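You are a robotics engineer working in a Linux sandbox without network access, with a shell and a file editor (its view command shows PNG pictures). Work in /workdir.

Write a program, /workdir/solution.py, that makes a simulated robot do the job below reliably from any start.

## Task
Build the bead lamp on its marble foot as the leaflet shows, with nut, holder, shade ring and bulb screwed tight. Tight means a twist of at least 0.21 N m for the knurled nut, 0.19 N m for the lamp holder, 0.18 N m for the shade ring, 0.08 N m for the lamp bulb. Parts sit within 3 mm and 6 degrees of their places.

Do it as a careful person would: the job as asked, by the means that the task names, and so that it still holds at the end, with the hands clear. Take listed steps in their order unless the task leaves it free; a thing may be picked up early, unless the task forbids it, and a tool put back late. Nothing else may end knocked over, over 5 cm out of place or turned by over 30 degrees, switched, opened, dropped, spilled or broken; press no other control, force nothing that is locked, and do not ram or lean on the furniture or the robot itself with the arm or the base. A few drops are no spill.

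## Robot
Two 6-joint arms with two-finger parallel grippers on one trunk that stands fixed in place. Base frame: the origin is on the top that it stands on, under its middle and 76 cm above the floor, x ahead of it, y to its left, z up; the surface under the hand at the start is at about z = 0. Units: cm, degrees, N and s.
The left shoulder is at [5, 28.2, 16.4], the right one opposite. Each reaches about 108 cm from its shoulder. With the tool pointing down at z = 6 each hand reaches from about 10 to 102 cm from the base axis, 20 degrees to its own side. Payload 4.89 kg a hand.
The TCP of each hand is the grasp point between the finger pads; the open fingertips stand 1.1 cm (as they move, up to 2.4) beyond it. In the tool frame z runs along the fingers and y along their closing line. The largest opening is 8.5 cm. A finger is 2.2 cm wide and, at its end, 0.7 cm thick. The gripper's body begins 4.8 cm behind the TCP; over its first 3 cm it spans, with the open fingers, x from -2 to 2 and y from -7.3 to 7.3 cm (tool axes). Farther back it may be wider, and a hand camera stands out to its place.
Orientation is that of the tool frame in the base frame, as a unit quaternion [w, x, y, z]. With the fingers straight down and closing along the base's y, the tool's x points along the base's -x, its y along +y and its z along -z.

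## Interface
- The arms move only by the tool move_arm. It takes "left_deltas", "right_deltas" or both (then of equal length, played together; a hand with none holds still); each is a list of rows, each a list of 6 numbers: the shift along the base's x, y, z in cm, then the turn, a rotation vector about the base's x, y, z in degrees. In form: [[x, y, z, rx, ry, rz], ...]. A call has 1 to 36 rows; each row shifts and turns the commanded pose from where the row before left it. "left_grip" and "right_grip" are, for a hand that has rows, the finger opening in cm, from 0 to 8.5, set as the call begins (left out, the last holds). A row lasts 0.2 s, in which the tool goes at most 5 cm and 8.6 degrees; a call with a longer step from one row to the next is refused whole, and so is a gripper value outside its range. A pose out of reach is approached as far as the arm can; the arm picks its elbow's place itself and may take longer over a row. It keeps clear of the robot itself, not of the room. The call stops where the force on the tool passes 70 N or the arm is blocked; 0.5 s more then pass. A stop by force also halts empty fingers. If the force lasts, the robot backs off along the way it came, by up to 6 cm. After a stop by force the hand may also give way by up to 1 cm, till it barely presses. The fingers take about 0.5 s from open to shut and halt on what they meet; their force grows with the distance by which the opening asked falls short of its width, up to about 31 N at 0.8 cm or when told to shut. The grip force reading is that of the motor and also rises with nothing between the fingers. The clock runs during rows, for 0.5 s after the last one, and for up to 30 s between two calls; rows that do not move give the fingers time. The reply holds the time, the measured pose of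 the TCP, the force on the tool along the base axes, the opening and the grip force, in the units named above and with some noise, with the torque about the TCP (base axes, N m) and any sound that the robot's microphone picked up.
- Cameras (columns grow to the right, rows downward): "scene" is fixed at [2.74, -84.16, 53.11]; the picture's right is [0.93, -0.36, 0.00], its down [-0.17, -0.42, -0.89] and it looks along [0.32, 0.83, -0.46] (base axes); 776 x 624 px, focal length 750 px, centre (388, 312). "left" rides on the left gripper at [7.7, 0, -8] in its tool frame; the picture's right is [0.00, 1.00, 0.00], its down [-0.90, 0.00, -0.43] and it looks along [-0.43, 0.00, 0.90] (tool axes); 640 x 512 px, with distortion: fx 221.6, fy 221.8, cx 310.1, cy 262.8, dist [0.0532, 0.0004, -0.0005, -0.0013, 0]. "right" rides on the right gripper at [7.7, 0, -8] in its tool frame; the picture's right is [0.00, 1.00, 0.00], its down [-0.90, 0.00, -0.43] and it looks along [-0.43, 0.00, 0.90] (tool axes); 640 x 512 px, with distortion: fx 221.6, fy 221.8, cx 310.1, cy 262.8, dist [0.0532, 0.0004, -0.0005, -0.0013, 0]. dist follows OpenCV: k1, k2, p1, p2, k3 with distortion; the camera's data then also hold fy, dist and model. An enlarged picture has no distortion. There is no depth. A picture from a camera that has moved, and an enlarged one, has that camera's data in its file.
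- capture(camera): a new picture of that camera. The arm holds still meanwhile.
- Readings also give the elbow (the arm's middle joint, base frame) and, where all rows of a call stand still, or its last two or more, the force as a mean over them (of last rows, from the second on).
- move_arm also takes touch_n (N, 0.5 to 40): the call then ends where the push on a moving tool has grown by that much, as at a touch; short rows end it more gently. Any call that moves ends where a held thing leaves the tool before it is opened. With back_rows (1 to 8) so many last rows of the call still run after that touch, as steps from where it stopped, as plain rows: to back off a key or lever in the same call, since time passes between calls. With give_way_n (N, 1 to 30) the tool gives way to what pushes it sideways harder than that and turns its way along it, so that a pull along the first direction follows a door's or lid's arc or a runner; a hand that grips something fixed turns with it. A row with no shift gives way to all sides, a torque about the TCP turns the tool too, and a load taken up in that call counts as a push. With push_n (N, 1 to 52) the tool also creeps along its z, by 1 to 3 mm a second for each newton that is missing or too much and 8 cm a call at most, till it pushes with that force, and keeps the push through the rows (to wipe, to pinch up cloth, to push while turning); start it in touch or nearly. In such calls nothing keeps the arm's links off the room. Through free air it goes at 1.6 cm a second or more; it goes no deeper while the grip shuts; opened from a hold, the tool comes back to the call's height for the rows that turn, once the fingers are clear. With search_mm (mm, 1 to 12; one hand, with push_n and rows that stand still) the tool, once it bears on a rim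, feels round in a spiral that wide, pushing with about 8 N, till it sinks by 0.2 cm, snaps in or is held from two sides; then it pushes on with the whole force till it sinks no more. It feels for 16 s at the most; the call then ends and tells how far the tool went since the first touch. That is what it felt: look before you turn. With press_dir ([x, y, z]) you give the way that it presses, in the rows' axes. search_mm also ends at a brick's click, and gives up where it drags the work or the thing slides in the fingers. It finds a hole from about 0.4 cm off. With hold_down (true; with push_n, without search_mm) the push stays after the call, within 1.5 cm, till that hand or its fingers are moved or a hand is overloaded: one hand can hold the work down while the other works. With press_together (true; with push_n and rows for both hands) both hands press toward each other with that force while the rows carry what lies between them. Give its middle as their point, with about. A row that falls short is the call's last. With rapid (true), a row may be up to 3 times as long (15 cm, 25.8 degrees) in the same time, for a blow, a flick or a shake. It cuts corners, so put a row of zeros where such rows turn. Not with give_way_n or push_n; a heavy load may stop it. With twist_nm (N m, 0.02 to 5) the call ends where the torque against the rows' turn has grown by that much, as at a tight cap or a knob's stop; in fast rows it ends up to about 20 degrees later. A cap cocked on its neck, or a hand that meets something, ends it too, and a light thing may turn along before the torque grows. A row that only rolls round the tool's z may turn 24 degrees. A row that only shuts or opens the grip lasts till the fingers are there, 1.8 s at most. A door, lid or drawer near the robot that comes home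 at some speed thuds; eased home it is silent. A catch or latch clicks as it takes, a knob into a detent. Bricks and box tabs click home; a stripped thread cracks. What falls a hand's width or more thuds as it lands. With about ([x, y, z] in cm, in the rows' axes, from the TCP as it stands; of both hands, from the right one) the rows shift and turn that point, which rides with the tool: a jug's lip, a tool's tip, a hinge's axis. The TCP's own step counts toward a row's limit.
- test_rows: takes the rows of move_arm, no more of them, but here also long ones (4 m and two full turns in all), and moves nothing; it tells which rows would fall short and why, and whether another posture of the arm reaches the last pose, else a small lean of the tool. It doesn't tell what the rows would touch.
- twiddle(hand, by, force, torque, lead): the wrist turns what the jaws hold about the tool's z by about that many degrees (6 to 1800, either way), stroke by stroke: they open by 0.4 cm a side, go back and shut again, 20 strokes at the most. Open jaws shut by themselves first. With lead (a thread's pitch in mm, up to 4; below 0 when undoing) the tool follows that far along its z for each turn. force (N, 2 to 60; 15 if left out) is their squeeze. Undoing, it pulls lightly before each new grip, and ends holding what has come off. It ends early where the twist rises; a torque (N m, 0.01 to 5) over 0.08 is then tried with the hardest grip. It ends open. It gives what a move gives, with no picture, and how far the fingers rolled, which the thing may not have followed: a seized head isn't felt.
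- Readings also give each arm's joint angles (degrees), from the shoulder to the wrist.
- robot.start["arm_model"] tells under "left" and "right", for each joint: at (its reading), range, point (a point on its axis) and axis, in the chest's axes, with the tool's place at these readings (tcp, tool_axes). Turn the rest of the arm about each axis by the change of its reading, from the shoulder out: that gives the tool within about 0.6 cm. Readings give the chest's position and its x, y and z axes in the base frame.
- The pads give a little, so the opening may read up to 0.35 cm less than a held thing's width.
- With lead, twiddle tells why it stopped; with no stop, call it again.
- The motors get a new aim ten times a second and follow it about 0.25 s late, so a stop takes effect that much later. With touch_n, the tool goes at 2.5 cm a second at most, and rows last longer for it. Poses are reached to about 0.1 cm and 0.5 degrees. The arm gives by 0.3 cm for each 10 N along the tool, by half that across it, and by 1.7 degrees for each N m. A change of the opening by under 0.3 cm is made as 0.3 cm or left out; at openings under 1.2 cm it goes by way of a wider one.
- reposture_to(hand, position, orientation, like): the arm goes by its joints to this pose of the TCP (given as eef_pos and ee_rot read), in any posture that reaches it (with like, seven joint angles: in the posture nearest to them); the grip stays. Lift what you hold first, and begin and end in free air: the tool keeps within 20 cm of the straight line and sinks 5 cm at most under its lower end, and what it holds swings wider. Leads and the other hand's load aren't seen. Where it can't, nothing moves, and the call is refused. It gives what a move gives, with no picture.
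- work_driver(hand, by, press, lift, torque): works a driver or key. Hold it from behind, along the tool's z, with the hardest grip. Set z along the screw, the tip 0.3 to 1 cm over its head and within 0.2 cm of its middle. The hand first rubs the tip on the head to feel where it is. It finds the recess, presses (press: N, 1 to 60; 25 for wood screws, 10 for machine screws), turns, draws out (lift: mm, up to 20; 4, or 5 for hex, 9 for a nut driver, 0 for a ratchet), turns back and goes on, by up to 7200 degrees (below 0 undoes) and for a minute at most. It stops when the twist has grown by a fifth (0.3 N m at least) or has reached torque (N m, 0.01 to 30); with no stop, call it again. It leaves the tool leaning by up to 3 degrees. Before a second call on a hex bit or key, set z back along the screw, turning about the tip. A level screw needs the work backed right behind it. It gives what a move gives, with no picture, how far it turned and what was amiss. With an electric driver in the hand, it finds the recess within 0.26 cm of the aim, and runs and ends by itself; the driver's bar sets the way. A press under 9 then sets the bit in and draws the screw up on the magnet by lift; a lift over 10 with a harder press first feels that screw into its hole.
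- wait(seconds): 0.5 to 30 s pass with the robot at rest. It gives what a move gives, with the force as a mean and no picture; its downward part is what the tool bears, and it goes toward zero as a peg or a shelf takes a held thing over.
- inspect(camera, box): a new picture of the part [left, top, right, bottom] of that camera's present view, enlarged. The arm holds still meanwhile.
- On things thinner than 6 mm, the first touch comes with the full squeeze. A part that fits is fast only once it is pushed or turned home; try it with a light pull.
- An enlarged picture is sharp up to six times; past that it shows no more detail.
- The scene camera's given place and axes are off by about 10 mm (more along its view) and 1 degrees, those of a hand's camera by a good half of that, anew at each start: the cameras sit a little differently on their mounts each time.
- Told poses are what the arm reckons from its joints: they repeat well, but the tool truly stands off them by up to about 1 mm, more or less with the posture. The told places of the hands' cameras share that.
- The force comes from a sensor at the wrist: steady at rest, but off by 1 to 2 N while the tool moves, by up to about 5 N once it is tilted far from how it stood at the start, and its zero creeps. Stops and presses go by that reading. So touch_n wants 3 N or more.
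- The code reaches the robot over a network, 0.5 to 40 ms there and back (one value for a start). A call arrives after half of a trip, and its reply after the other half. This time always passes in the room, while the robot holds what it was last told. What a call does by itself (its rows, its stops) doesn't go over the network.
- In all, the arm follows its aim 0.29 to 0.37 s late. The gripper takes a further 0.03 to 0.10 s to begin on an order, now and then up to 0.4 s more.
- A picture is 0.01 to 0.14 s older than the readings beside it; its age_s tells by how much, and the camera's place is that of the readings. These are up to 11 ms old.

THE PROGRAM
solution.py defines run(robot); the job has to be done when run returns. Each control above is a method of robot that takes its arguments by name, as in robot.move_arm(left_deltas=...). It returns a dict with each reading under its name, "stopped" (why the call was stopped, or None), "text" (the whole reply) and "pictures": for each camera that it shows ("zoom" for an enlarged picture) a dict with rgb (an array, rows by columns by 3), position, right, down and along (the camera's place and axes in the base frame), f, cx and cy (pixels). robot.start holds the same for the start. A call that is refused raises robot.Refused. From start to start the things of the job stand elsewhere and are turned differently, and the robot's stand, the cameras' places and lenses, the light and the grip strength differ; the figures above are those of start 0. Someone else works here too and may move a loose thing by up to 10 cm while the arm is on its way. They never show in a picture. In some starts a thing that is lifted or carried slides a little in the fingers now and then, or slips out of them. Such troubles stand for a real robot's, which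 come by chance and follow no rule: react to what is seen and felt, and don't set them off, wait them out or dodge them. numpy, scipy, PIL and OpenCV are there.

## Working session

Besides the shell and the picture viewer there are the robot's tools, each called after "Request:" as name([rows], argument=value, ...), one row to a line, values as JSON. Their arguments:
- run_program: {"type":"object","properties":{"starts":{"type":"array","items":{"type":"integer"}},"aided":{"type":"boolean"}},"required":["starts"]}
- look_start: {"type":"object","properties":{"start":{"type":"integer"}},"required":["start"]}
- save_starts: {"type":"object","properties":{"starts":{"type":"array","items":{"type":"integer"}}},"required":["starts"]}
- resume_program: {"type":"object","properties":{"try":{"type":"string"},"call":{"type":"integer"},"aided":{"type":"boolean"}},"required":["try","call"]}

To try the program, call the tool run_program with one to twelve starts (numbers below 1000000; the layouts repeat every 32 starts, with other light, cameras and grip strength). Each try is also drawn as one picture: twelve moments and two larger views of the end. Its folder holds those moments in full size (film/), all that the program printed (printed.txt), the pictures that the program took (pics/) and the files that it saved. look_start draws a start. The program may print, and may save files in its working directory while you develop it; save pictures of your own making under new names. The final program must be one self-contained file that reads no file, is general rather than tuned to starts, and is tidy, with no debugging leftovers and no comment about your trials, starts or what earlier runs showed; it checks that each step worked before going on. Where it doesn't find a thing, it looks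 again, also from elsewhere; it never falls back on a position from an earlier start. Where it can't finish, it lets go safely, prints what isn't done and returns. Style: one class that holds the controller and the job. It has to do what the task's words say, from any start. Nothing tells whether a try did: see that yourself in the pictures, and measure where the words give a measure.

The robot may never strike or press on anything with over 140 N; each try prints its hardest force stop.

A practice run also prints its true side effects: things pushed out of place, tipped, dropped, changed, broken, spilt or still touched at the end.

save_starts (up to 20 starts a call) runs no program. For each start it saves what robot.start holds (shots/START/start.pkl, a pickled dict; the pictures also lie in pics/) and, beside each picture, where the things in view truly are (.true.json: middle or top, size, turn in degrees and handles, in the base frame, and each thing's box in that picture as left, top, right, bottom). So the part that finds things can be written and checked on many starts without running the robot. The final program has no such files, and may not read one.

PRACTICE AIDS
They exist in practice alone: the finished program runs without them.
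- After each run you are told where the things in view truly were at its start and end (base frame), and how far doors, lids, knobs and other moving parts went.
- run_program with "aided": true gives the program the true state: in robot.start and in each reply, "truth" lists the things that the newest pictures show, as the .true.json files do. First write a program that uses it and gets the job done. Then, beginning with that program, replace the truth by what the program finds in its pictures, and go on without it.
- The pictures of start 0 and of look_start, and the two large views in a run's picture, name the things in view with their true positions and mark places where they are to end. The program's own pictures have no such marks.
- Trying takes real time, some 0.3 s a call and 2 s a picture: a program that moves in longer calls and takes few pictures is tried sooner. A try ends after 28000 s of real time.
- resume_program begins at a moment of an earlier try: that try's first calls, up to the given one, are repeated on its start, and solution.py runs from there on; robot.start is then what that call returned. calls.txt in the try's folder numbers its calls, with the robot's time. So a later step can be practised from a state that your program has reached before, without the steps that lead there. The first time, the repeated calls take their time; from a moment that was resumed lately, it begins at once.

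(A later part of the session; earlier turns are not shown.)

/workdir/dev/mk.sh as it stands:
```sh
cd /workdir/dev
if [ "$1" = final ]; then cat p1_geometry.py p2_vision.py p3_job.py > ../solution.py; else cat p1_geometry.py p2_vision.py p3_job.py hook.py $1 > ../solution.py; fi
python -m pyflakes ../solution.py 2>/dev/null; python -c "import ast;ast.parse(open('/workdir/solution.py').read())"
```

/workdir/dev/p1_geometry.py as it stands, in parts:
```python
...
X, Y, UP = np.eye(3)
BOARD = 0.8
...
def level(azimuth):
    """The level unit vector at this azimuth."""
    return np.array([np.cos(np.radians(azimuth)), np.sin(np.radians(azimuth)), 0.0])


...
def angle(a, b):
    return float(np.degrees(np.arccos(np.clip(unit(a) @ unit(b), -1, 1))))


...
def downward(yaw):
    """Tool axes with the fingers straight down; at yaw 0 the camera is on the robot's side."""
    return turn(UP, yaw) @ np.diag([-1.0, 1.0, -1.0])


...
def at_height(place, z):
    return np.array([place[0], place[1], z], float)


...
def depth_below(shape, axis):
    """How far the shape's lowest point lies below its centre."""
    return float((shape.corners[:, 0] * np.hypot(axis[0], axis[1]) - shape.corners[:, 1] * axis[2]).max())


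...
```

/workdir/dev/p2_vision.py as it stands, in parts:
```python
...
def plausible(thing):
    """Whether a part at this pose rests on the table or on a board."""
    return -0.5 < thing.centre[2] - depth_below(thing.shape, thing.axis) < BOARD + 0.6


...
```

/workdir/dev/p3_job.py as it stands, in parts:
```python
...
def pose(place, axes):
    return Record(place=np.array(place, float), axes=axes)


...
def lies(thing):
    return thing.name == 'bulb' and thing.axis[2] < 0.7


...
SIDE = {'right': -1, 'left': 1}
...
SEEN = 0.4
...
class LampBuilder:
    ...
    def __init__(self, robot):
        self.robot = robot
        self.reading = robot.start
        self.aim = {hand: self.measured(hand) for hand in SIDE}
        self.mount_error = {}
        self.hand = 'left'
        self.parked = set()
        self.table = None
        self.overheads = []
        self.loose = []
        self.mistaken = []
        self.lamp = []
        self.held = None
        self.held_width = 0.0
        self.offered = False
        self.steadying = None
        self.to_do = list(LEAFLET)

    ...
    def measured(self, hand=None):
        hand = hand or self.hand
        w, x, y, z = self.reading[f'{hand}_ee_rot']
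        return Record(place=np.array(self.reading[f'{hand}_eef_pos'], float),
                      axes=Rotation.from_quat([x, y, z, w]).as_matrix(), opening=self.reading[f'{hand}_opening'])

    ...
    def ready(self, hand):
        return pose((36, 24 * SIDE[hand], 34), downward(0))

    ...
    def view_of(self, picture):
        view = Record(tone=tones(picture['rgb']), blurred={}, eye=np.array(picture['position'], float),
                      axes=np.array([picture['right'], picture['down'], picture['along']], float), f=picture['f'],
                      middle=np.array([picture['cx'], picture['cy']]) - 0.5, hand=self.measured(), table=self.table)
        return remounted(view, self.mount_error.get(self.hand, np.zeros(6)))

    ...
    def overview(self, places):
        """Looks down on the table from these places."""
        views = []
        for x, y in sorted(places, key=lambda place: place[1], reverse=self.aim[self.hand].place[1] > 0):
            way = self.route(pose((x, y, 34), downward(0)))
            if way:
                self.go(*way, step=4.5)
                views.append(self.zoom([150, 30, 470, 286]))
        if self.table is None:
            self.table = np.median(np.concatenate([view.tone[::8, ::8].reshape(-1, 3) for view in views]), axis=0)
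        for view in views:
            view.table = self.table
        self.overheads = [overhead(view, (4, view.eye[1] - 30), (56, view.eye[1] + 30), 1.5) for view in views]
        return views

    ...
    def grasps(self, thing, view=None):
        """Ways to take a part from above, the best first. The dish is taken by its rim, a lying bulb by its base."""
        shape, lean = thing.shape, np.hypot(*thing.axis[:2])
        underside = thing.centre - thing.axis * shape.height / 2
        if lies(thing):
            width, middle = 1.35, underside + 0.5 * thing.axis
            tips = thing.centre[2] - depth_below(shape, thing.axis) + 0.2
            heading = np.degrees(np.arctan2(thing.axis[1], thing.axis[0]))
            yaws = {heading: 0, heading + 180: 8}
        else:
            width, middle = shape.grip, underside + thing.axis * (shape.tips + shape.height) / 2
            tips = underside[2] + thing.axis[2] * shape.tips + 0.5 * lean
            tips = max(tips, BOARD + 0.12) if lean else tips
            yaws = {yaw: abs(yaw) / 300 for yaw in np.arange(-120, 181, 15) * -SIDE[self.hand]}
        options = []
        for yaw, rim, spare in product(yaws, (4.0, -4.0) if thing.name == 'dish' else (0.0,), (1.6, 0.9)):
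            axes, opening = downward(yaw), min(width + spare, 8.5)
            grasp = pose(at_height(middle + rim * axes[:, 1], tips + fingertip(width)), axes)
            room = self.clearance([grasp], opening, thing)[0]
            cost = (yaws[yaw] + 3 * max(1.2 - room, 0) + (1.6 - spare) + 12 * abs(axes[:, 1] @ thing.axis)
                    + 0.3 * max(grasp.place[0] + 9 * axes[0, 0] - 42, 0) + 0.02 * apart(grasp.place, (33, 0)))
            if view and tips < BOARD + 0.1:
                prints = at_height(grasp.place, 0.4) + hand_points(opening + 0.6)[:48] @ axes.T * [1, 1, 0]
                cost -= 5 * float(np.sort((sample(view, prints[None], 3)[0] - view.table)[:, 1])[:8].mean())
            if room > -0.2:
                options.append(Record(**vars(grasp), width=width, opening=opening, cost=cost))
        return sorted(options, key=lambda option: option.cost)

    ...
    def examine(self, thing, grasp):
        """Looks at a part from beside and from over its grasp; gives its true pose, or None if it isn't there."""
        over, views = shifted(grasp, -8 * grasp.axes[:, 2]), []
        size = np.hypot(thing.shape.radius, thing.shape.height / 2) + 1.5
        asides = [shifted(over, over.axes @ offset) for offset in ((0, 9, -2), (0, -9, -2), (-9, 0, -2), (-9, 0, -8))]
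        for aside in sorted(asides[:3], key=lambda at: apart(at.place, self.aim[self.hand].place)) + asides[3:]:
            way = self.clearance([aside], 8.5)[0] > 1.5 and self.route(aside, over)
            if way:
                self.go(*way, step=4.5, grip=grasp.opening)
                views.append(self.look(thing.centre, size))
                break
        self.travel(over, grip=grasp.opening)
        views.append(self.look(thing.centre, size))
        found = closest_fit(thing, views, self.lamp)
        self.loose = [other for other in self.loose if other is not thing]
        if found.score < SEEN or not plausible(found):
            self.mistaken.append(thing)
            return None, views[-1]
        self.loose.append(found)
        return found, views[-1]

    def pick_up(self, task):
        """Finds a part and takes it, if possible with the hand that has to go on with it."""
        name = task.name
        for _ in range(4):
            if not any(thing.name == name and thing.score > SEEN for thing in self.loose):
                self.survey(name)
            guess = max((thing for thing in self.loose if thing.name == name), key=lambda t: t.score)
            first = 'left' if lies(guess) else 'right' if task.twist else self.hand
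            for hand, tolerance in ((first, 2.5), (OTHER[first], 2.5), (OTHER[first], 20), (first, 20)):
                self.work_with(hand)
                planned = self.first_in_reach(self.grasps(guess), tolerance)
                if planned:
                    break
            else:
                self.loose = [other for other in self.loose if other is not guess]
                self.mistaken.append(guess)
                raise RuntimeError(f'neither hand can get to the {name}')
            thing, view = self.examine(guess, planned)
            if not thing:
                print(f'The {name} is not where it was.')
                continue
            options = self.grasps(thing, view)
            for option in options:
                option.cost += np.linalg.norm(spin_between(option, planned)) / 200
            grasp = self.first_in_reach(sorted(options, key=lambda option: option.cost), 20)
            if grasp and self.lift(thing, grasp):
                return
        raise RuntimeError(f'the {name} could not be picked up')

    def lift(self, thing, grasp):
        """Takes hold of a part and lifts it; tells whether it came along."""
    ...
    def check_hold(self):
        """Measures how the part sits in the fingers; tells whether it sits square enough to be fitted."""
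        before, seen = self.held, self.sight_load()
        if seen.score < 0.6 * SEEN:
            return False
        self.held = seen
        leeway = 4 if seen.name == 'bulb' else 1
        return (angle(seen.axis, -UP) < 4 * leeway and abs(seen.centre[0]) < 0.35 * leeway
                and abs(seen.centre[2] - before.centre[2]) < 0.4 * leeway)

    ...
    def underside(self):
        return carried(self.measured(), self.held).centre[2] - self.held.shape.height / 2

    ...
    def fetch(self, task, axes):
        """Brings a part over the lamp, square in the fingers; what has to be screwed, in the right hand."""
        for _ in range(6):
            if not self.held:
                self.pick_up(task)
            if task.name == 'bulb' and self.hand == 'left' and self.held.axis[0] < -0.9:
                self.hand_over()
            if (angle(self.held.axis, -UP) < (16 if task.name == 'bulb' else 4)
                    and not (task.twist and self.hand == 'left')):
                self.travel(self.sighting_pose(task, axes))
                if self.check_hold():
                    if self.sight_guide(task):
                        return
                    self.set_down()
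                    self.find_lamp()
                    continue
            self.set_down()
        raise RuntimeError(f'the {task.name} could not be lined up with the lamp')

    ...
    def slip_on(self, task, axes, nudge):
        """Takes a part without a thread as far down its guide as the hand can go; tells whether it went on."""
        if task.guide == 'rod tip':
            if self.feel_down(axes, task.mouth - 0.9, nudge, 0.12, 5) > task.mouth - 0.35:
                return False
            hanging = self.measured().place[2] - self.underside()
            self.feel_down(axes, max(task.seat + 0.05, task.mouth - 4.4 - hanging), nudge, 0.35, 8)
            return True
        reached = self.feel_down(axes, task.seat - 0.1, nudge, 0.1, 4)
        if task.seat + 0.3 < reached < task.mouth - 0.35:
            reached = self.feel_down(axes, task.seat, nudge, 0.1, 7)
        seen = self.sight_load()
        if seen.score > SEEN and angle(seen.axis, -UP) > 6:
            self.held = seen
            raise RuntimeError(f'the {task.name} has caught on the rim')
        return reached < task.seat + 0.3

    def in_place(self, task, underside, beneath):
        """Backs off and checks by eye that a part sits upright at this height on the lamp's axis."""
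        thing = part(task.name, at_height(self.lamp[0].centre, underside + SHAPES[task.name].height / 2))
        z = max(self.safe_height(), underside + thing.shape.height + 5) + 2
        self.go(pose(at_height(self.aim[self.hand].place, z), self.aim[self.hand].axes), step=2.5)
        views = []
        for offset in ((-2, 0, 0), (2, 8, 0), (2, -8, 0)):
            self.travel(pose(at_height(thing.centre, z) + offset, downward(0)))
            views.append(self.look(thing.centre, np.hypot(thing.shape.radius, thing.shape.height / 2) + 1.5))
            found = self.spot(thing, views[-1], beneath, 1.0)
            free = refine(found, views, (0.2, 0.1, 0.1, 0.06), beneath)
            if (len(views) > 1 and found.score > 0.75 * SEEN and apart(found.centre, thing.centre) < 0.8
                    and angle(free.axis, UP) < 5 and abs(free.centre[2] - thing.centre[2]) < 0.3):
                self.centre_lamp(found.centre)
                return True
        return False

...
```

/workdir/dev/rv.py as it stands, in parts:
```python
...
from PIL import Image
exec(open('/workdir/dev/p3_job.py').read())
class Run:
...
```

```bash
cd /workdir/dev
cat > ed.py <<'E'
class Ed:
    def __init__(s,f): s.f='/workdir/dev/'+f; s.s=open(s.f).read()
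    def rep(s,a,b,n=1):
        assert s.s.count(a)==n,(a,s.s.count(a)); s.s=s.s.replace(a,b)
    def between(s,a,b,new):
        i=s.s.index(a); j=s.s.index(b,i); s.s=s.s[:i]+new+s.s[j:]
    def save(s): open(s.f,'w').write(s.s)
E
python - <<'E'
from ed import Ed
e=Ed('p3_job.py')
e.rep("self.table = None","self.table_tone = {}")
e.rep("hand=self.measured(), table=self.table)","hand=self.measured(),\n                      table=self.table_tone.get(self.hand))")
e.between("        if self.table is None:","        self.overheads = [overhead","""        if not views:
            raise RuntimeError('the hand cannot get over the table')
        tone = np.median(np.concatenate([view.tone[::8, ::8].reshape(-1, 3) for view in views]), axis=0)
        for view in views:
            view.table = self.table_tone.setdefault(self.hand, tone)
""")
e.rep("pose((36, 24 * SIDE[hand], 34)","pose((38, 28 * SIDE[hand], 34)")
e.rep("((-2, 0, 0), (2, 8, 0), (2, -8, 0)):","((-2, 0, 0), (2, 8 * SIDE[self.hand], 0), (-6, 4 * SIDE[self.hand], 0)):")
e.between("        if lies(thing):\n            width, middle","            axes, opening = downward(yaw)","""        if lies(thing):
            tips = thing.centre[2] - depth_below(shape, thing.axis) + 0.25
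            heading = np.degrees(np.arctan2(thing.axis[1], thing.axis[0]))
            ways = [(underside + 0.5 * thing.axis, 1.35, heading + about, about / 20) for about in (0, 180)]
            ways += [(underside + 4.0 * thing.axis, shape.grip, heading + about, 14) for about in (0, 180)]
        else:
            tips = underside[2] + thing.axis[2] * shape.tips + 0.5 * lean
            tips = max(tips, BOARD + 0.12) if lean else tips
            middle = underside + thing.axis * (shape.tips + shape.height) / 2
            ways = [(middle + rim * level(yaw + 90), shape.grip, yaw, abs(yaw) / 300)
                    for yaw in np.arange(-120, 181, 15) * -SIDE[self.hand]
                    for rim in ((4.0, -4.0) if thing.name == 'dish' else (0.0,))]
        options = []
        for (middle, width, yaw, drawback), spare in product(ways, (1.6, 0.9)):
""")
e.rep("at_height(middle + rim * axes[:, 1], tips","at_height(middle, tips")
e.rep("cost = (yaws[yaw] + 3","cost = (drawback + 3")
e.rep("self.hand == 'left' and self.held.axis[0] < -0.9:","self.hand == 'left' and self.held.axis[0] < -0.9 and self.held_width < 2:")
e.rep("if found.score < SEEN or not plausible(found):","if found.score < 0.75 * SEEN or not plausible(found):")
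e.rep("            if not thing:\n","            if not thing or thing.score <= SEEN < guess.score:\n")
e.rep("""            if grasp and self.lift(thing, grasp):
                return
""","""            if grasp and self.lift(thing, grasp):
                return
            if thing.score <= SEEN:
                self.mistaken.append(thing)
""")
e.rep("leeway = 4 if seen.name == 'bulb' else 1","leeway = 4 if seen.name == 'bulb' else 2 if seen.shape.radius > 3 else 1")
e.rep("angle(seen.axis, -UP) > 6:","angle(seen.axis, self.held.axis) > 6:")
e.save()
E
bash mk.sh
```

```text
(no output)
```

Request:
run_program(starts=[35,40,44,46,57,60,51,62], aided=true)

```text
start 35: the program ran to its end; ended at 1661 s after 981 calls; force stops 0; side effects: lamp shade is still touched; picture: runs/024_start35/film.png
truly, at the start (base frame, cm): lamp collar middle [44.6, -15.4, 1.3], turned 148.0 degrees; oak bead middle [34.4, -29.4, 2.1], turned 95.0 degrees; lamp spacer middle [18.2, 4.2, 1.1], turned -30.0 degrees; teal bead middle [25.3, 1.2, 1.9], turned -174.0 degrees; lamp spacer middle [21.0, -9.1, 1.3], turned -7.0 degrees; red bead middle [20.7, 15.4, 1.7], turned -84.0 degrees; shade dish middle [29.6, -39.9, 1.4], turned -84.0 degrees; opal shade middle [43.3, -44.4, 4.4], turned -113.0 degrees; shade lid middle [43.6, -27.0, 2.2], turned 85.0 degrees; knurled nut middle [20.0, 21.6, 1.3], turned -84.0 degrees; lamp holder middle [24.1, 6.9, 2.4], turned -112.0 degrees; shade ring middle [26.2, -27.3, 1.6], turned 89.0 degrees; lamp bulb middle [36.7, -18.5, 2.0], turned 63.0 degrees; sugar bowl lid middle [52.1, -0.6, 7.6], turned 96.0 degrees; sugar bowl middle [52.1, -0.6, 3.3], turned 96.0 degrees; lid middle [66.9, 2.0, 10.7], turned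 96.0 degrees
truly, at the end (base frame, cm): lamp collar middle [34.0, -9.3, 2.3], turned 105.0 degrees; oak bead middle [33.9, -9.3, 4.2], turned 94.0 degrees; lamp spacer middle [33.9, -9.3, 9.0], turned -37.0 degrees; teal bead middle [33.9, -9.3, 7.5], turned -112.0 degrees; lamp spacer middle [33.9, -9.3, 5.9], turned 44.0 degrees; red bead middle [33.9, -9.3, 10.3], turned -72.0 degrees; shade dish middle [33.9, -9.3, 14.3], turned -16.0 degrees; opal shade middle [33.7, -9.2, 21.9], turned -25.0 degrees; shade lid middle [43.6, -27.0, 2.2], turned 85.0 degrees; knurled nut middle [33.9, -9.3, 11.7], turned -27.0 degrees; lamp holder middle [33.9, -9.3, 14.1], turned -21.0 degrees; shade ring middle [33.9, -9.3, 14.7], turned 139.0 degrees; lamp bulb middle [33.9, -9.3, 16.6], turned -112.0 degrees; lamp foot middle [33.9, -9.3, 6.6], turned -86.0 degrees; sugar bowl lid middle [52.1, -0.6, 7.6], turned 96.0 degrees; sugar bowl middle [52.1, -0.6, 3.3], turned 96.0 degrees
truly, parts that move: kettle lid turns from 0 (shut) to 82 (open) degrees: -0 at the start, -0 to -0 on the way, -0 at the end
de [-0.03  0.01  1.99] t0.1 s0.61>  TRUE d[ 0.08 -0.03 -0.06] t0
[1641|4634] spot [<dish [33.91 -9.2  14.3 ] t0.0 s0.00>] -> <dish [33.89 -9.26 14.3 ] t0.0 s0.61> 
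[1641|4634] sight_guide [shade] -> True [33.89 -9.26] TRUE d[-0.01 -0.06  0.  ] t0
[1647|4649]   act move_arm right [33.91, -9.26, 20.35] F [0.3, -0.1, -1.2] Mz 0.0 o 7.48 stopped in row 11 (right hand): touch; the commanded pose now lies on the row's line, as far along as the tool got
[1647|4650] sight_load [] -> <shade [0.14 0.07 1.87] t6.4 s0.71>  TRUE d[-0.03  0.02  0.08] t6
Setback: the shade has caught on the rim
Setback: there is no clear way for the hand
Setback: there is no clear way for the hand
Setback: there is no clear way for the hand
Setback: there is no clear way for the hand
Setback: there is no clear way for the hand
Stopped: there is no clear way for the hand. Not done: shade, lid.
While withdrawing: there is no clear way for the hand
While withdrawing: there is no clear way for the hand
cpu 70.439543409

start 40: the program ran to its end; ended at 685 s after 582 calls; force stops 0; side effects: none; picture: runs/024_start40/film.png
truly, at the start (base frame, cm): lamp collar middle [37.9, -7.2, 1.4], turned -83.0 degrees; oak bead middle [26.5, -18.9, 2.1], turned -83.0 degrees; lamp spacer middle [15.0, 14.8, 0.5], turned 178.0 degrees; teal bead middle [20.6, 8.4, 1.9], turned -83.0 degrees; lamp spacer middle [21.3, 2.0, 1.3], turned -83.0 degrees; red bead middle [17.5, 25.0, 1.7], turned 11.0 degrees; shade dish middle [27.7, -28.8, 1.4], turned -83.0 degrees; opal shade middle [41.0, -31.6, 4.5], turned 54.0 degrees; shade lid middle [38.7, -16.4, 2.2], turned -83.0 degrees; knurled nut middle [17.7, 32.7, 1.3], turned -83.0 degrees; lamp holder middle [20.3, 14.0, 2.4], turned 13.0 degrees; shade ring middle [23.3, -11.2, 1.6], turned -83.0 degrees; lamp bulb middle [30.0, -14.9, 2.1], turned -68.0 degrees; teapot lid middle [54.4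, 31.6, 12.9], turned 117.0 degrees; leaflet middle [61.1, -17.0, 13.3], turned -82.0 degrees; lid middle [64.7, 13.3, 10.7], turned 97.0 degrees
truly, at the end (base frame, cm): lamp collar middle [31.8, 1.9, 2.4], turned -139.0 degrees; oak bead middle [31.8, 2.0, 4.2], turned -130.0 degrees; lamp spacer middle [15.0, 14.8, 0.5], turned 178.0 degrees; teal bead middle [20.6, 8.4, 1.9], turned -83.0 degrees; lamp spacer middle [21.3, 2.0, 1.3], turned -83.0 degrees; red bead middle [17.5, 25.0, 1.7], turned 11.0 degrees; shade dish middle [27.7, -28.8, 1.4], turned -83.0 degrees; opal shade middle [41.0, -31.6, 4.5], turned 54.0 degrees; shade lid middle [38.7, -16.4, 2.2], turned -83.0 degrees; knurled nut middle [17.7, 32.7, 1.3], turned -83.0 degrees; lamp holder middle [20.3, 14.0, 2.4], turned 13.0 degrees; shade ring middle [23.3, -11.2, 1.6], turned -83.0 degrees; lamp bulb middle [30.0, -14.9, 2.1], turned -68.0 degrees
truly, parts that move: kettle lid turns from 0 (shut) to 82 (open) degrees: -0 at the start, -0 to -0 on the way, -0 at the end
E d[ 0.05 -0.03 -0.05] t0
[655|1110]   act move_arm right [15.08, 14.85, 3.02] F [-0.2, -0.3, 1.5] Mz 0.0 o 4.04 stopped in row 5 (right hand): touch; the commanded pose now lies on the row's line, as far along as the tool got
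[655|1110] close_on [<spacer [15.05 14.77  0.45] t0.0 s0.74>, <[15.05 14.77  2.54] yaw-15 lean0>] -> False right o4.04 None
[662|1125] examine [<spacer [15.05 14.77  0.45] t0.0 s0.74>, <[15.05 14.77  2.54] yaw-0 lean0>] -> [<spacer [15.05 14.76  0.45] t0.0 s0.75>, <v>]  TRUE d[ 0.05 -0.04 -0.05] t0
[668|1132]   act move_arm right [15.1, 14.8, 3.03] F [-0.8, -0.3, 2.3] Mz 0.0 o 4.0 stopped in row 5 (right hand): touch; the commanded pose now lies on the row's line, as far along as the tool got
[668|1132] close_on [<spacer [15.05 14.76  0.45] t0.0 s0.75>, <[15.05 14.76  2.54] yaw-15 lean0>] -> False right o4.0 None
Stopped: the spacer could not be picked up. Not done: spacer, teal bead, spacer, red bead, nut, holder, dish, ring, bulb, shade, lid.
cpu 59.776744263

start 44: the program ran to its end; ended at 610 s after 448 calls; force stops 0; side effects: none; picture: runs/024_start44/film.png
truly, at the start (base frame, cm): lamp collar middle [40.8, -14.3, 1.4], turned 89.0 degrees; oak bead middle [25.0, -23.4, 2.1], turned -94.0 degrees; lamp spacer middle [26.2, 11.5, 0.9], turned -177.0 degrees; teal bead middle [21.7, 4.9, 1.9], turned -91.0 degrees; lamp spacer middle [21.6, -1.6, 1.3], turned -91.0 degrees; red bead middle [24.6, 19.7, 1.7], turned 145.0 degrees; shade dish middle [24.3, -33.4, 1.4], turned -94.0 degrees; opal shade middle [36.6, -34.5, 4.5], turned -94.0 degrees; shade lid middle [37.5, -23.3, 2.2], turned -94.0 degrees; knurled nut middle [21.9, 29.3, 1.3], turned -91.0 degrees; lamp holder middle [21.4, 13.3, 2.4], turned 6.0 degrees; shade ring middle [23.4, -15.2, 1.6], turned -94.0 degrees; lamp bulb middle [28.8, -17.2, 2.1], turned 169.0 degrees; lid middle [66.1, 4.2, 10.7], turned 89.0 degrees; teapot lid middle [58.1, 23.6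, 12.9], turned 109.0 degrees; sugar bowl lid middle [51.1, 3.3, 7.6], turned 89.0 degrees
truly, at the end (base frame, cm): lamp collar middle [32.0, -3.0, 2.4], turned 147.0 degrees; oak bead middle [31.9, -2.9, 4.2], turned -130.0 degrees; lamp spacer middle [32.0, -3.0, 9.1], turned 150.0 degrees; teal bead middle [32.0, -2.9, 7.5], turned -135.0 degrees; red bead middle [23.4, -6.9, 0.9], turned 92.0 degrees; shade dish middle [24.3, -33.4, 1.4], turned -94.0 degrees; opal shade middle [36.6, -34.5, 4.5], turned -94.0 degrees; shade lid middle [37.5, -23.3, 2.2], turned -94.0 degrees; knurled nut middle [21.9, 29.3, 1.3], turned -91.0 degrees; lamp holder middle [21.4, 13.3, 2.4], turned 6.0 degrees; shade ring middle [23.4, -15.2, 1.6], turned -94.0 degrees; lamp bulb middle [28.8, -17.0, 2.0], turned 137.0 degrees
truly, parts that move: kettle lid turns from 0 (shut) to 82 (open) degrees: -0 at the start, -0 to -0 on the way, -0 at the end
 s0.05> TRUE d[8.38 4.36 9.38] t0
Setback: the red bead is not in its place
[546|902] spot [<red bead [32.04 -3.01 10.35] t0.0 s0.00>] -> <red bead [30.85 -2.98 10.35] t0.0 s0.05> 
[548|905] spot [<red bead [32.04 -3.01 10.35] t0.0 s0.00>] -> <red bead [31.38 -4.14 10.35] t0.0 s0.07> 
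[550|909] spot [<red bead [32.04 -3.01 10.35] t0.0 s0.00>] -> <red bead [31.92 -3.14 10.35] t0.0 s0.06> 
[550|909] in_place [red bead] -> False <red bead [31.99 -3.09 10.24] t5.2 s0.06> TRUE d[8.59 3.81 9.34] t0
[559|924] survey [red bead] -> None ring(23,-15 t1 s0.81) shade(37,-34 t0 s0.78) bulb stand(31,-14 t2 s0.75) nut(22,30 t16 s0.74) dish(24,-33 t8 s0.65) holder(21,13 t1 s0.63) lid(37,-23 t2 s0.62) bulb(29,-17 t70 s0.59) red bead(23,-7 t24 s0.53)
Setback: there is no clear way for the hand
Setback: there is no clear way for the hand
Setback: there is no clear way for the hand
Stopped: there is no clear way for the hand. Not done: red bead, nut, holder, dish, ring, bulb, shade, lid.
cpu 59.82972921

start 46: the program ran to its end; ended at 1632 s after 1923 calls; force stops 0; side effects: lamp shade is still touched; picture: runs/024_start46/film.png
truly, at the start (base frame, cm): lamp collar middle [39.7, -21.4, 1.4], turned 57.0 degrees; oak bead middle [19.2, -30.1, 2.1], turned -64.0 degrees; lamp spacer middle [20.4, 2.3, 1.3], turned 145.0 degrees; teal bead middle [22.3, -3.2, 1.9], turned -98.0 degrees; lamp spacer middle [17.7, -9.3, 1.1], turned -90.0 degrees; red bead middle [25.0, 14.8, 1.7], turned -98.0 degrees; shade dish middle [19.4, -41.0, 1.4], turned -98.0 degrees; opal shade middle [33.9, -43.9, 4.5], turned -73.0 degrees; shade lid middle [33.3, -31.9, 2.2], turned -98.0 degrees; knurled nut middle [27.0, 2.3, 1.1], turned -99.0 degrees; lamp holder middle [30.0, 19.5, 2.2], turned 89.0 degrees; shade ring middle [19.8, -22.9, 1.6], turned -98.0 degrees; lamp bulb middle [27.2, -25.4, 2.1], turned -8.0 degrees; sugar bowl lid middle [51.2, -8.8, 7.6], turned 82.0 degrees; sugar bowl middle [51.2, -8.8, 3.3], turned 82.0 degrees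; lid middle [66.2, -10.0, 10.7], turned 82.0 degrees
truly, at the end (base frame, cm): lamp collar middle [31.1, -12.4, 2.3], turned 12.0 degrees; oak bead middle [31.1, -12.3, 4.2], turned 11.0 degrees; red bead middle [31.1, -12.4, 10.3], turned -117.0 degrees; shade dish middle [31.1, -12.4, 14.3], turned -177.0 degrees; opal shade middle [31.1, -12.4, 21.8], turned -79.0 degrees; shade lid middle [33.3, -31.9, 2.2], turned -98.0 degrees; knurled nut middle [31.1, -12.4, 11.7], turned -28.0 degrees; lamp holder middle [31.1, -12.4, 14.1], turned 180.0 degrees; lamp bulb middle [31.1, -12.4, 16.6], turned -131.0 degrees; lamp foot middle [31.1, -12.4, 6.6], turned -104.0 degrees; sugar bowl lid middle [51.2, -8.8, 7.6], turned 82.0 degrees; sugar bowl middle [51.2, -8.8, 3.3], turned 82.0 degrees; lamp bead board middle [23.7, 5.9, 0.4], turned -98.0 degrees; lamp shade board middle [26.9, -33.0, 1.2], turned -98.0 degrees; leaflet middle [51.6, -36.7, 13.3], turned -98.0 degrees; lid middle [66.2, -10.0, 10.7], turned 82.0 degrees
 t0.4 s0.41>
[1612|4276] sight_load [] -> <shade [0.04 0.07 2.02] t0.4 s0.50>  TRUE d[0.06 0.05 0.01] t0
[1612|4277] spot [<dish [ 31.14 -12.4   14.3 ] t0.0 s0.00>] -> <dish [ 31.13 -12.34  14.3 ] t0.0 s0.59> 
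[1612|4277] sight_guide [shade] -> True [ 31.13 -12.34] TRUE d[0.03 0.06 0.  ] t0
[1619|4293]   act move_arm right [31.19, -12.41, 20.32] F [1.1, 0.2, 0.7] Mz 0.0 o 7.35 stopped in row 11 (right hand): touch; the commanded pose now lies on the row's line, as far along as the tool got
[1619|4294] sight_load [] -> <shade [0.12 0.04 1.84] t7.3 s0.58>  TRUE d[-0.02  0.02  0.08] t7
Setback: the shade has caught on the rim
Setback: there is no clear way for the hand
Setback: there is no clear way for the hand
Setback: there is no clear way for the hand
Setback: there is no clear way for the hand
Stopped: there is no clear way for the hand. Not done: shade, lid.
While withdrawing: there is no clear way for the hand
While withdrawing: there is no clear way for the hand
cpu 81.313699535

start 57: the program ran to its end; ended at 1210 s after 689 calls; force stops 0; side effects: none; picture: runs/024_start57/film.png
truly, at the start (base frame, cm): lamp collar middle [44.0, -5.9, 1.2], turned 9.0 degrees; oak bead middle [27.9, -17.2, 2.1], turned 177.0 degrees; lamp spacer middle [24.5, 15.6, 1.3], turned -92.0 degrees; teal bead middle [24.4, 9.4, 1.9], turned -92.0 degrees; lamp spacer middle [24.2, 2.9, 1.3], turned -92.0 degrees; red bead middle [20.6, 24.9, 1.3], turned -74.0 degrees; shade dish middle [26.1, -28.5, 1.4], turned -92.0 degrees; opal shade middle [38.5, -29.0, 4.5], turned -92.0 degrees; shade lid middle [38.8, -17.8, 2.2], turned -92.0 degrees; knurled nut middle [29.0, 27.6, 1.0], turned -96.0 degrees; lamp holder middle [27.5, 22.0, 2.4], turned 48.0 degrees; shade ring middle [24.2, -10.4, 1.6], turned -92.0 degrees; lamp bulb middle [34.6, -9.4, 2.1], turned 70.0 degrees; teapot lid middle [61.1, 27.5, 12.9], turned 108.0 degrees; leaflet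 middle [62.4, -21.2, 13.3], turned -98.0 degrees; teapot middle [61.3, 27.1, 5.9], turned 108.0 degrees
truly, at the end (base frame, cm): lamp collar middle [34.4, 1.3, 2.3], turned -48.0 degrees; oak bead middle [34.4, 1.4, 4.2], turned -168.0 degrees; teal bead middle [34.4, 1.3, 7.5], turned -132.0 degrees; shade dish middle [34.4, 1.3, 14.3], turned -89.0 degrees; opal shade middle [38.5, -29.0, 4.5], turned -91.0 degrees; shade lid middle [38.7, -17.8, 2.2], turned -91.0 degrees; lamp holder middle [34.4, 1.3, 14.1], turned 141.0 degrees; shade ring middle [34.4, 1.3, 14.7], turned -9.0 degrees; lamp bulb middle [34.6, -9.4, 2.1], turned 67.0 degrees
truly, parts that move: kettle lid turns from 0 (shut) to 82 (open) degrees: -0 at the start, -0 to -0 on the way, -0 at the end
ce [] -> -1.20 
[1018|2667] lifting_force [] -> -6.30 
[1019|2671] start_thread [ring] -> True 14.34
[1091|2931]   act twiddle right [34.39, 1.3, 16.79] F [-0.2, 0.3, 0.8] Mz 0.01 o 5.89 fingers rolled: 846.0 strokes: 7 stopped: the twist at the wrist rose to the torque asked for
0.01 0.00 0.22 0.27 ring: bears a twist of 0.26 N m
[1114|3014] spot [<ring [34.35  1.34 14.7 ] t0.0 s0.00>] -> <ring [34.35  1.39 14.7 ] t0.0 s0.84> 
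[1116|3023] spot [<ring [34.35  1.34 14.7 ] t0.0 s0.00>] -> <ring [34.35  1.36 14.7 ] t0.0 s0.87> 
[1116|3023] in_place [ring] -> True <ring [34.36  1.39 14.67] t0.8 s0.86> TRUE d[-0.04  0.09 -0.03] t0
ring: done
Setback: there is no clear way for the hand
Setback: there is no clear way for the hand
Setback: there is no clear way for the hand
Setback: there is no clear way for the hand
Setback: there is no clear way for the hand
Setback: there is no clear way for the hand
Stopped: there is no clear way for the hand. Not done: bulb, shade, lid.
cpu 63.797375786

start 60: the program ran to its end; ended at 1869 s after 1063 calls; force stops 0; side effects: lamp shade is still touched; picture: runs/024_start60/film.png
truly, at the start (base frame, cm): lamp collar middle [43.8, -7.4, 1.4], turned -80.0 degrees; oak bead middle [29.2, -19.2, 2.1], turned -80.0 degrees; lamp spacer middle [20.8, 13.8, 1.3], turned -80.0 degrees; teal bead middle [21.9, 7.7, 1.9], turned -80.0 degrees; lamp spacer middle [20.0, -1.5, 1.0], turned 112.0 degrees; red bead middle [18.8, 25.7, 1.7], turned -80.0 degrees; shade dish middle [30.9, -29.1, 1.4], turned -80.0 degrees; opal shade middle [47.2, -32.3, 4.2], turned 97.0 degrees; shade lid middle [43.3, -19.6, 2.2], turned -97.0 degrees; knurled nut middle [17.8, 31.8, 1.3], turned -80.0 degrees; lamp holder middle [19.9, 19.6, 2.4], turned -80.0 degrees; shade ring middle [25.6, -11.7, 1.6], turned -80.0 degrees; lamp bulb middle [36.2, -10.4, 2.1], turned 25.0 degrees; leaflet middle [62.7, -17.6, 13.3], turned -77.0 degrees; lid middle [65.7, 14.9, 10.7], turned 100.0 degrees; sugar bowl lid middle [51.1, 11.4, 7.6], turned 100.0 degrees
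truly, at the end (base frame, cm): lamp collar middle [33.3, 1.8, 2.3], turned -48.0 degrees; oak bead middle [33.3, 1.8, 4.2], turned -75.0 degrees; lamp spacer middle [33.3, 1.8, 5.9], turned -156.0 degrees; teal bead middle [33.3, 1.8, 7.5], turned -126.0 degrees; lamp spacer middle [33.3, 1.8, 9.0], turned 29.0 degrees; red bead middle [33.3, 1.8, 10.3], turned -166.0 degrees; shade dish middle [33.4, 1.8, 14.3], turned -84.0 degrees; opal shade middle [33.3, 1.8, 21.8], turned 155.0 degrees; shade lid middle [43.3, -19.6, 2.2], turned -97.0 degrees; knurled nut middle [33.3, 1.8, 11.7], turned -28.0 degrees; lamp holder middle [33.3, 1.8, 14.1], turned 9.0 degrees; shade ring middle [33.3, 1.8, 14.7], turned 2.0 degrees; lamp bulb middle [33.3, 1.8, 16.6], turned -125.0 degrees; lamp foot middle [33.3, 1.8, 6.6], turned -83.0 degrees; sugar bowl lid middle [51.1, 11.4, 7.6], turned 100.0 degrees; sugar bowl middle [51.1, 11.4, 3.3], turned 100.0 degrees
truly, parts that move: kettle lid turns from 0 (shut) to 82 (open) degrees: -0 at the start, -0 to -0 on the way, -0 at the end
 <shade [ 0.   -0.01  1.88] t0.3 s0.65>  TRUE d[0.06 0.01 0.04] t0
[1847|5707] spot [<dish [33.45  1.86 14.3 ] t0.0 s0.00>] -> <dish [33.45  1.82 14.3 ] t0.0 s0.62> 
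[1847|5707] sight_guide [shade] -> True [33.45  1.82] TRUE d[0.05 0.02 0.  ] t0
[1854|5721]   act move_arm right [33.46, 1.82, 20.21] F [0.9, 0.6, 3.1] Mz 0.05 o 7.49 stopped in row 13 (right hand): touch; the commanded pose now lies on the row's line, as far along as the tool got
[1854|5722] sight_load [] -> <shade [ 0.18 -0.    1.78] t9.8 s0.73>  TRUE d[-0.01  0.01  0.03] t9
Setback: the shade has caught on the rim
Setback: there is no clear way for the hand
Setback: there is no clear way for the hand
Setback: there is no clear way for the hand
Setback: there is no clear way for the hand
Setback: there is no clear way for the hand
Stopped: there is no clear way for the hand. Not done: shade, lid.
While withdrawing: there is no clear way for the hand
While withdrawing: there is no clear way for the hand
cpu 68.627462818

start 51: the program ran to its end; ended at 3183 s after 2045 calls; force stops 0; side effects: none; picture: runs/024_start51/film.png
truly, at the start (base frame, cm): lamp collar middle [38.5, -9.7, 1.4], turned -82.0 degrees; oak bead middle [29.2, -21.2, 2.1], turned -110.0 degrees; lamp spacer middle [17.9, 23.3, 1.3], turned -125.0 degrees; teal bead middle [20.8, 5.6, 1.9], turned -82.0 degrees; lamp spacer middle [18.7, -2.9, 1.3], turned -50.0 degrees; red bead middle [14.7, 29.6, 1.7], turned 96.0 degrees; shade dish middle [28.7, -31.5, 1.4], turned -82.0 degrees; opal shade middle [41.0, -30.0, 4.5], turned -82.0 degrees; shade lid middle [40.8, -19.8, 2.2], turned 92.0 degrees; knurled nut middle [20.3, 28.8, 1.3], turned -112.0 degrees; lamp holder middle [14.9, 16.4, 2.2], turned -67.0 degrees; shade ring middle [24.4, -12.2, 1.6], turned -39.0 degrees; lamp bulb middle [30.9, -11.5, 3.6], turned -82.0 degrees; leaflet middle [58.3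, -18.3, 13.3], turned -82.0 degrees; teapot lid middle [54.1, 29.4, 12.9], turned 118.0 degrees; lid middle [64.8, 11.4, 10.7], turned 98.0 degrees
truly, at the end (base frame, cm): lamp collar middle [32.0, -0.6, 2.3], turned -75.0 degrees; oak bead middle [31.9, -0.6, 4.2], turned -108.0 degrees; lamp spacer middle [31.9, -0.7, 5.9], turned -158.0 degrees; teal bead middle [32.0, -0.7, 7.5], turned -147.0 degrees; lamp spacer middle [31.9, -0.7, 9.0], turned -75.0 degrees; red bead middle [32.0, -0.7, 10.3], turned -101.0 degrees; shade dish middle [32.0, -0.6, 14.3], turned -85.0 degrees; opal shade middle [41.3, -4.1, 3.8], turned 92.0 degrees; shade lid middle [40.8, -19.8, 2.2], turned 92.0 degrees; knurled nut middle [32.0, -0.7, 11.7], turned -23.0 degrees; lamp holder middle [32.0, -0.7, 14.1], turned 12.0 degrees; shade ring middle [32.0, -0.7, 14.7], turned 46.0 degrees; lamp bulb middle [32.0, -0.7, 16.6], turned -26.0 degrees
truly, parts that move: kettle lid turns from 0 (shut) to 82 (open) degrees: -0 at the start, -0 to -0 on the way, -0 at the end
in row 3 (right hand): the held thing left the tool; the commanded pose is now the measured one
[2823|10264] spot [<shade [31.95 -0.69 17.6 ] t0.0 s0.00>] -> <shade [31.12 -0.68 17.6 ] t0.0 s0.14> 
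[2825|10268] spot [<shade [31.95 -0.69 17.6 ] t0.0 s0.00>] -> <shade [31.84 -1.8  17.6 ] t0.0 s0.09> 
[2827|10272] spot [<shade [31.95 -0.69 17.6 ] t0.0 s0.00>] -> <shade [32.88 -0.37 17.6 ] t0.0 s0.16> 
[2827|10272] in_place [shade] -> False <shade [32.85 -0.39 17.54] t0.7 s0.09> TRUE d[-8.45  3.71 13.74] t90
[2835|10290] survey [shade] -> None lid(41,-20 t2 s0.54) shade(40,40 t12 s0.42)
[2845|10306] examine [<shade [39.72 40.2   4.37] t11.6 s0.42>, <[39.68 40.62  6.39] yaw-90 lean0>] -> [None, <v>] 
The shade is not where it was.
Setback: the shade is not to be seen
Setback: the shade is not to be seen
Setback: the shade is not to be seen
Setback: the shade is not to be seen
Setback: the shade is not to be seen
Stopped: the shade is not to be seen. Not done: shade, lid.
cpu 195.050761685

start 62: the program ran to its end; ended at 1486 s after 814 calls; force stops 0; side effects: lamp shade is still touched; picture: runs/024_start62/film.png
truly, at the start (base frame, cm): lamp collar middle [40.6, -11.4, 1.4], turned -85.0 degrees; oak bead middle [32.4, -22.8, 2.1], turned 18.0 degrees; lamp spacer middle [25.9, 29.0, 0.9], turned 68.0 degrees; teal bead middle [27.6, 7.4, 1.6], turned 131.0 degrees; lamp spacer middle [24.2, -1.8, 1.3], turned -85.0 degrees; red bead middle [22.0, 22.8, 1.7], turned -85.0 degrees; shade dish middle [29.7, -32.7, 1.4], turned -85.0 degrees; opal shade middle [22.2, -11.6, 4.2], turned 116.0 degrees; shade lid middle [45.6, -37.5, 1.9], turned 102.0 degrees; knurled nut middle [21.4, 29.0, 1.3], turned -85.0 degrees; lamp holder middle [22.6, 16.7, 2.4], turned -85.0 degrees; shade ring middle [24.0, -20.8, 1.6], turned 112.0 degrees; lamp bulb middle [33.0, -12.8, 3.6], turned -85.0 degrees; teapot lid middle [58.1, 27.0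, 12.9], turned 115.0 degrees; lid middle [67.9, 8.4, 10.7], turned 95.0 degrees; teapot middle [58.2, 26.6, 5.9], turned 115.0 degrees
truly, at the end (base frame, cm): oak bead middle [34.9, -2.2, 4.2], turned -21.0 degrees; shade dish middle [34.9, -2.2, 14.3], turned 178.0 degrees; opal shade middle [34.5, -2.2, 22.1], turned 146.0 degrees; shade lid middle [45.6, -37.5, 1.9], turned 102.0 degrees; lamp bulb middle [34.8, -2.2, 16.6], turned -118.0 degrees; lamp foot middle [34.8, -2.2, 6.6], turned -87.0 degrees; sugar bowl lid middle [53.0, 6.1, 7.6], turned 95.0 degrees; sugar bowl middle [53.0, 6.1, 3.3], turned 95.0 degrees; lamp bead board middle [22.8, 13.9, 0.4], turned -85.0 degrees; lamp shade board middle [35.1, -23.2, 1.2], turned -85.0 degrees; lid middle [67.9, 8.4, 10.7], turned 95.0 degrees; leaflet middle [61.7, -23.8, 13.3], turned -89.0 degrees; teapot lid middle [58.1, 27.0, 12.9], turned 115.0 degrees; tea tin middle [67.9, 8.4, 5.7], turned 95.0 degrees; teapot middle [58.2, 26.6, 5.9], turned 115.0 degrees
truly, parts that move: kettle lid turns from 0 (shut) to 82 (open) degrees: -0 at the start, -0 to -0 on the way, -0 at the end
de [0.06 0.01 1.91] t0.4 s0.58>  TRUE d[-0.1   0.    0.03] t0
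[1460|4123] spot [<dish [34.53 -2.19 14.3 ] t0.0 s0.00>] -> <dish [34.57 -2.25 14.3 ] t0.0 s0.59> 
[1460|4123] sight_guide [shade] -> True [34.57 -2.25] TRUE d[-0.13 -0.15  0.  ] t0
[1466|4139]   act move_arm right [34.63, -2.22, 20.2] F [0.7, 0.2, 0.9] Mz 0.03 o 7.36 stopped in row 11 (right hand): touch; the commanded pose now lies on the row's line, as far along as the tool got
[1466|4141] sight_load [] -> <shade [ 0.24 -0.01  1.94] t14.1 s0.61>  TRUE d[-0.11 -0.04 -0.14] t15
Setback: the shade has caught on the rim
Setback: there is no clear way for the hand
Setback: there is no clear way for the hand
Setback: there is no clear way for the hand
Setback: there is no clear way for the hand
Setback: there is no clear way for the hand
Stopped: there is no clear way for the hand. Not done: shade, lid.
While withdrawing: there is no clear way for the hand
While withdrawing: there is no clear way for the hand
cpu 66.251070882
```

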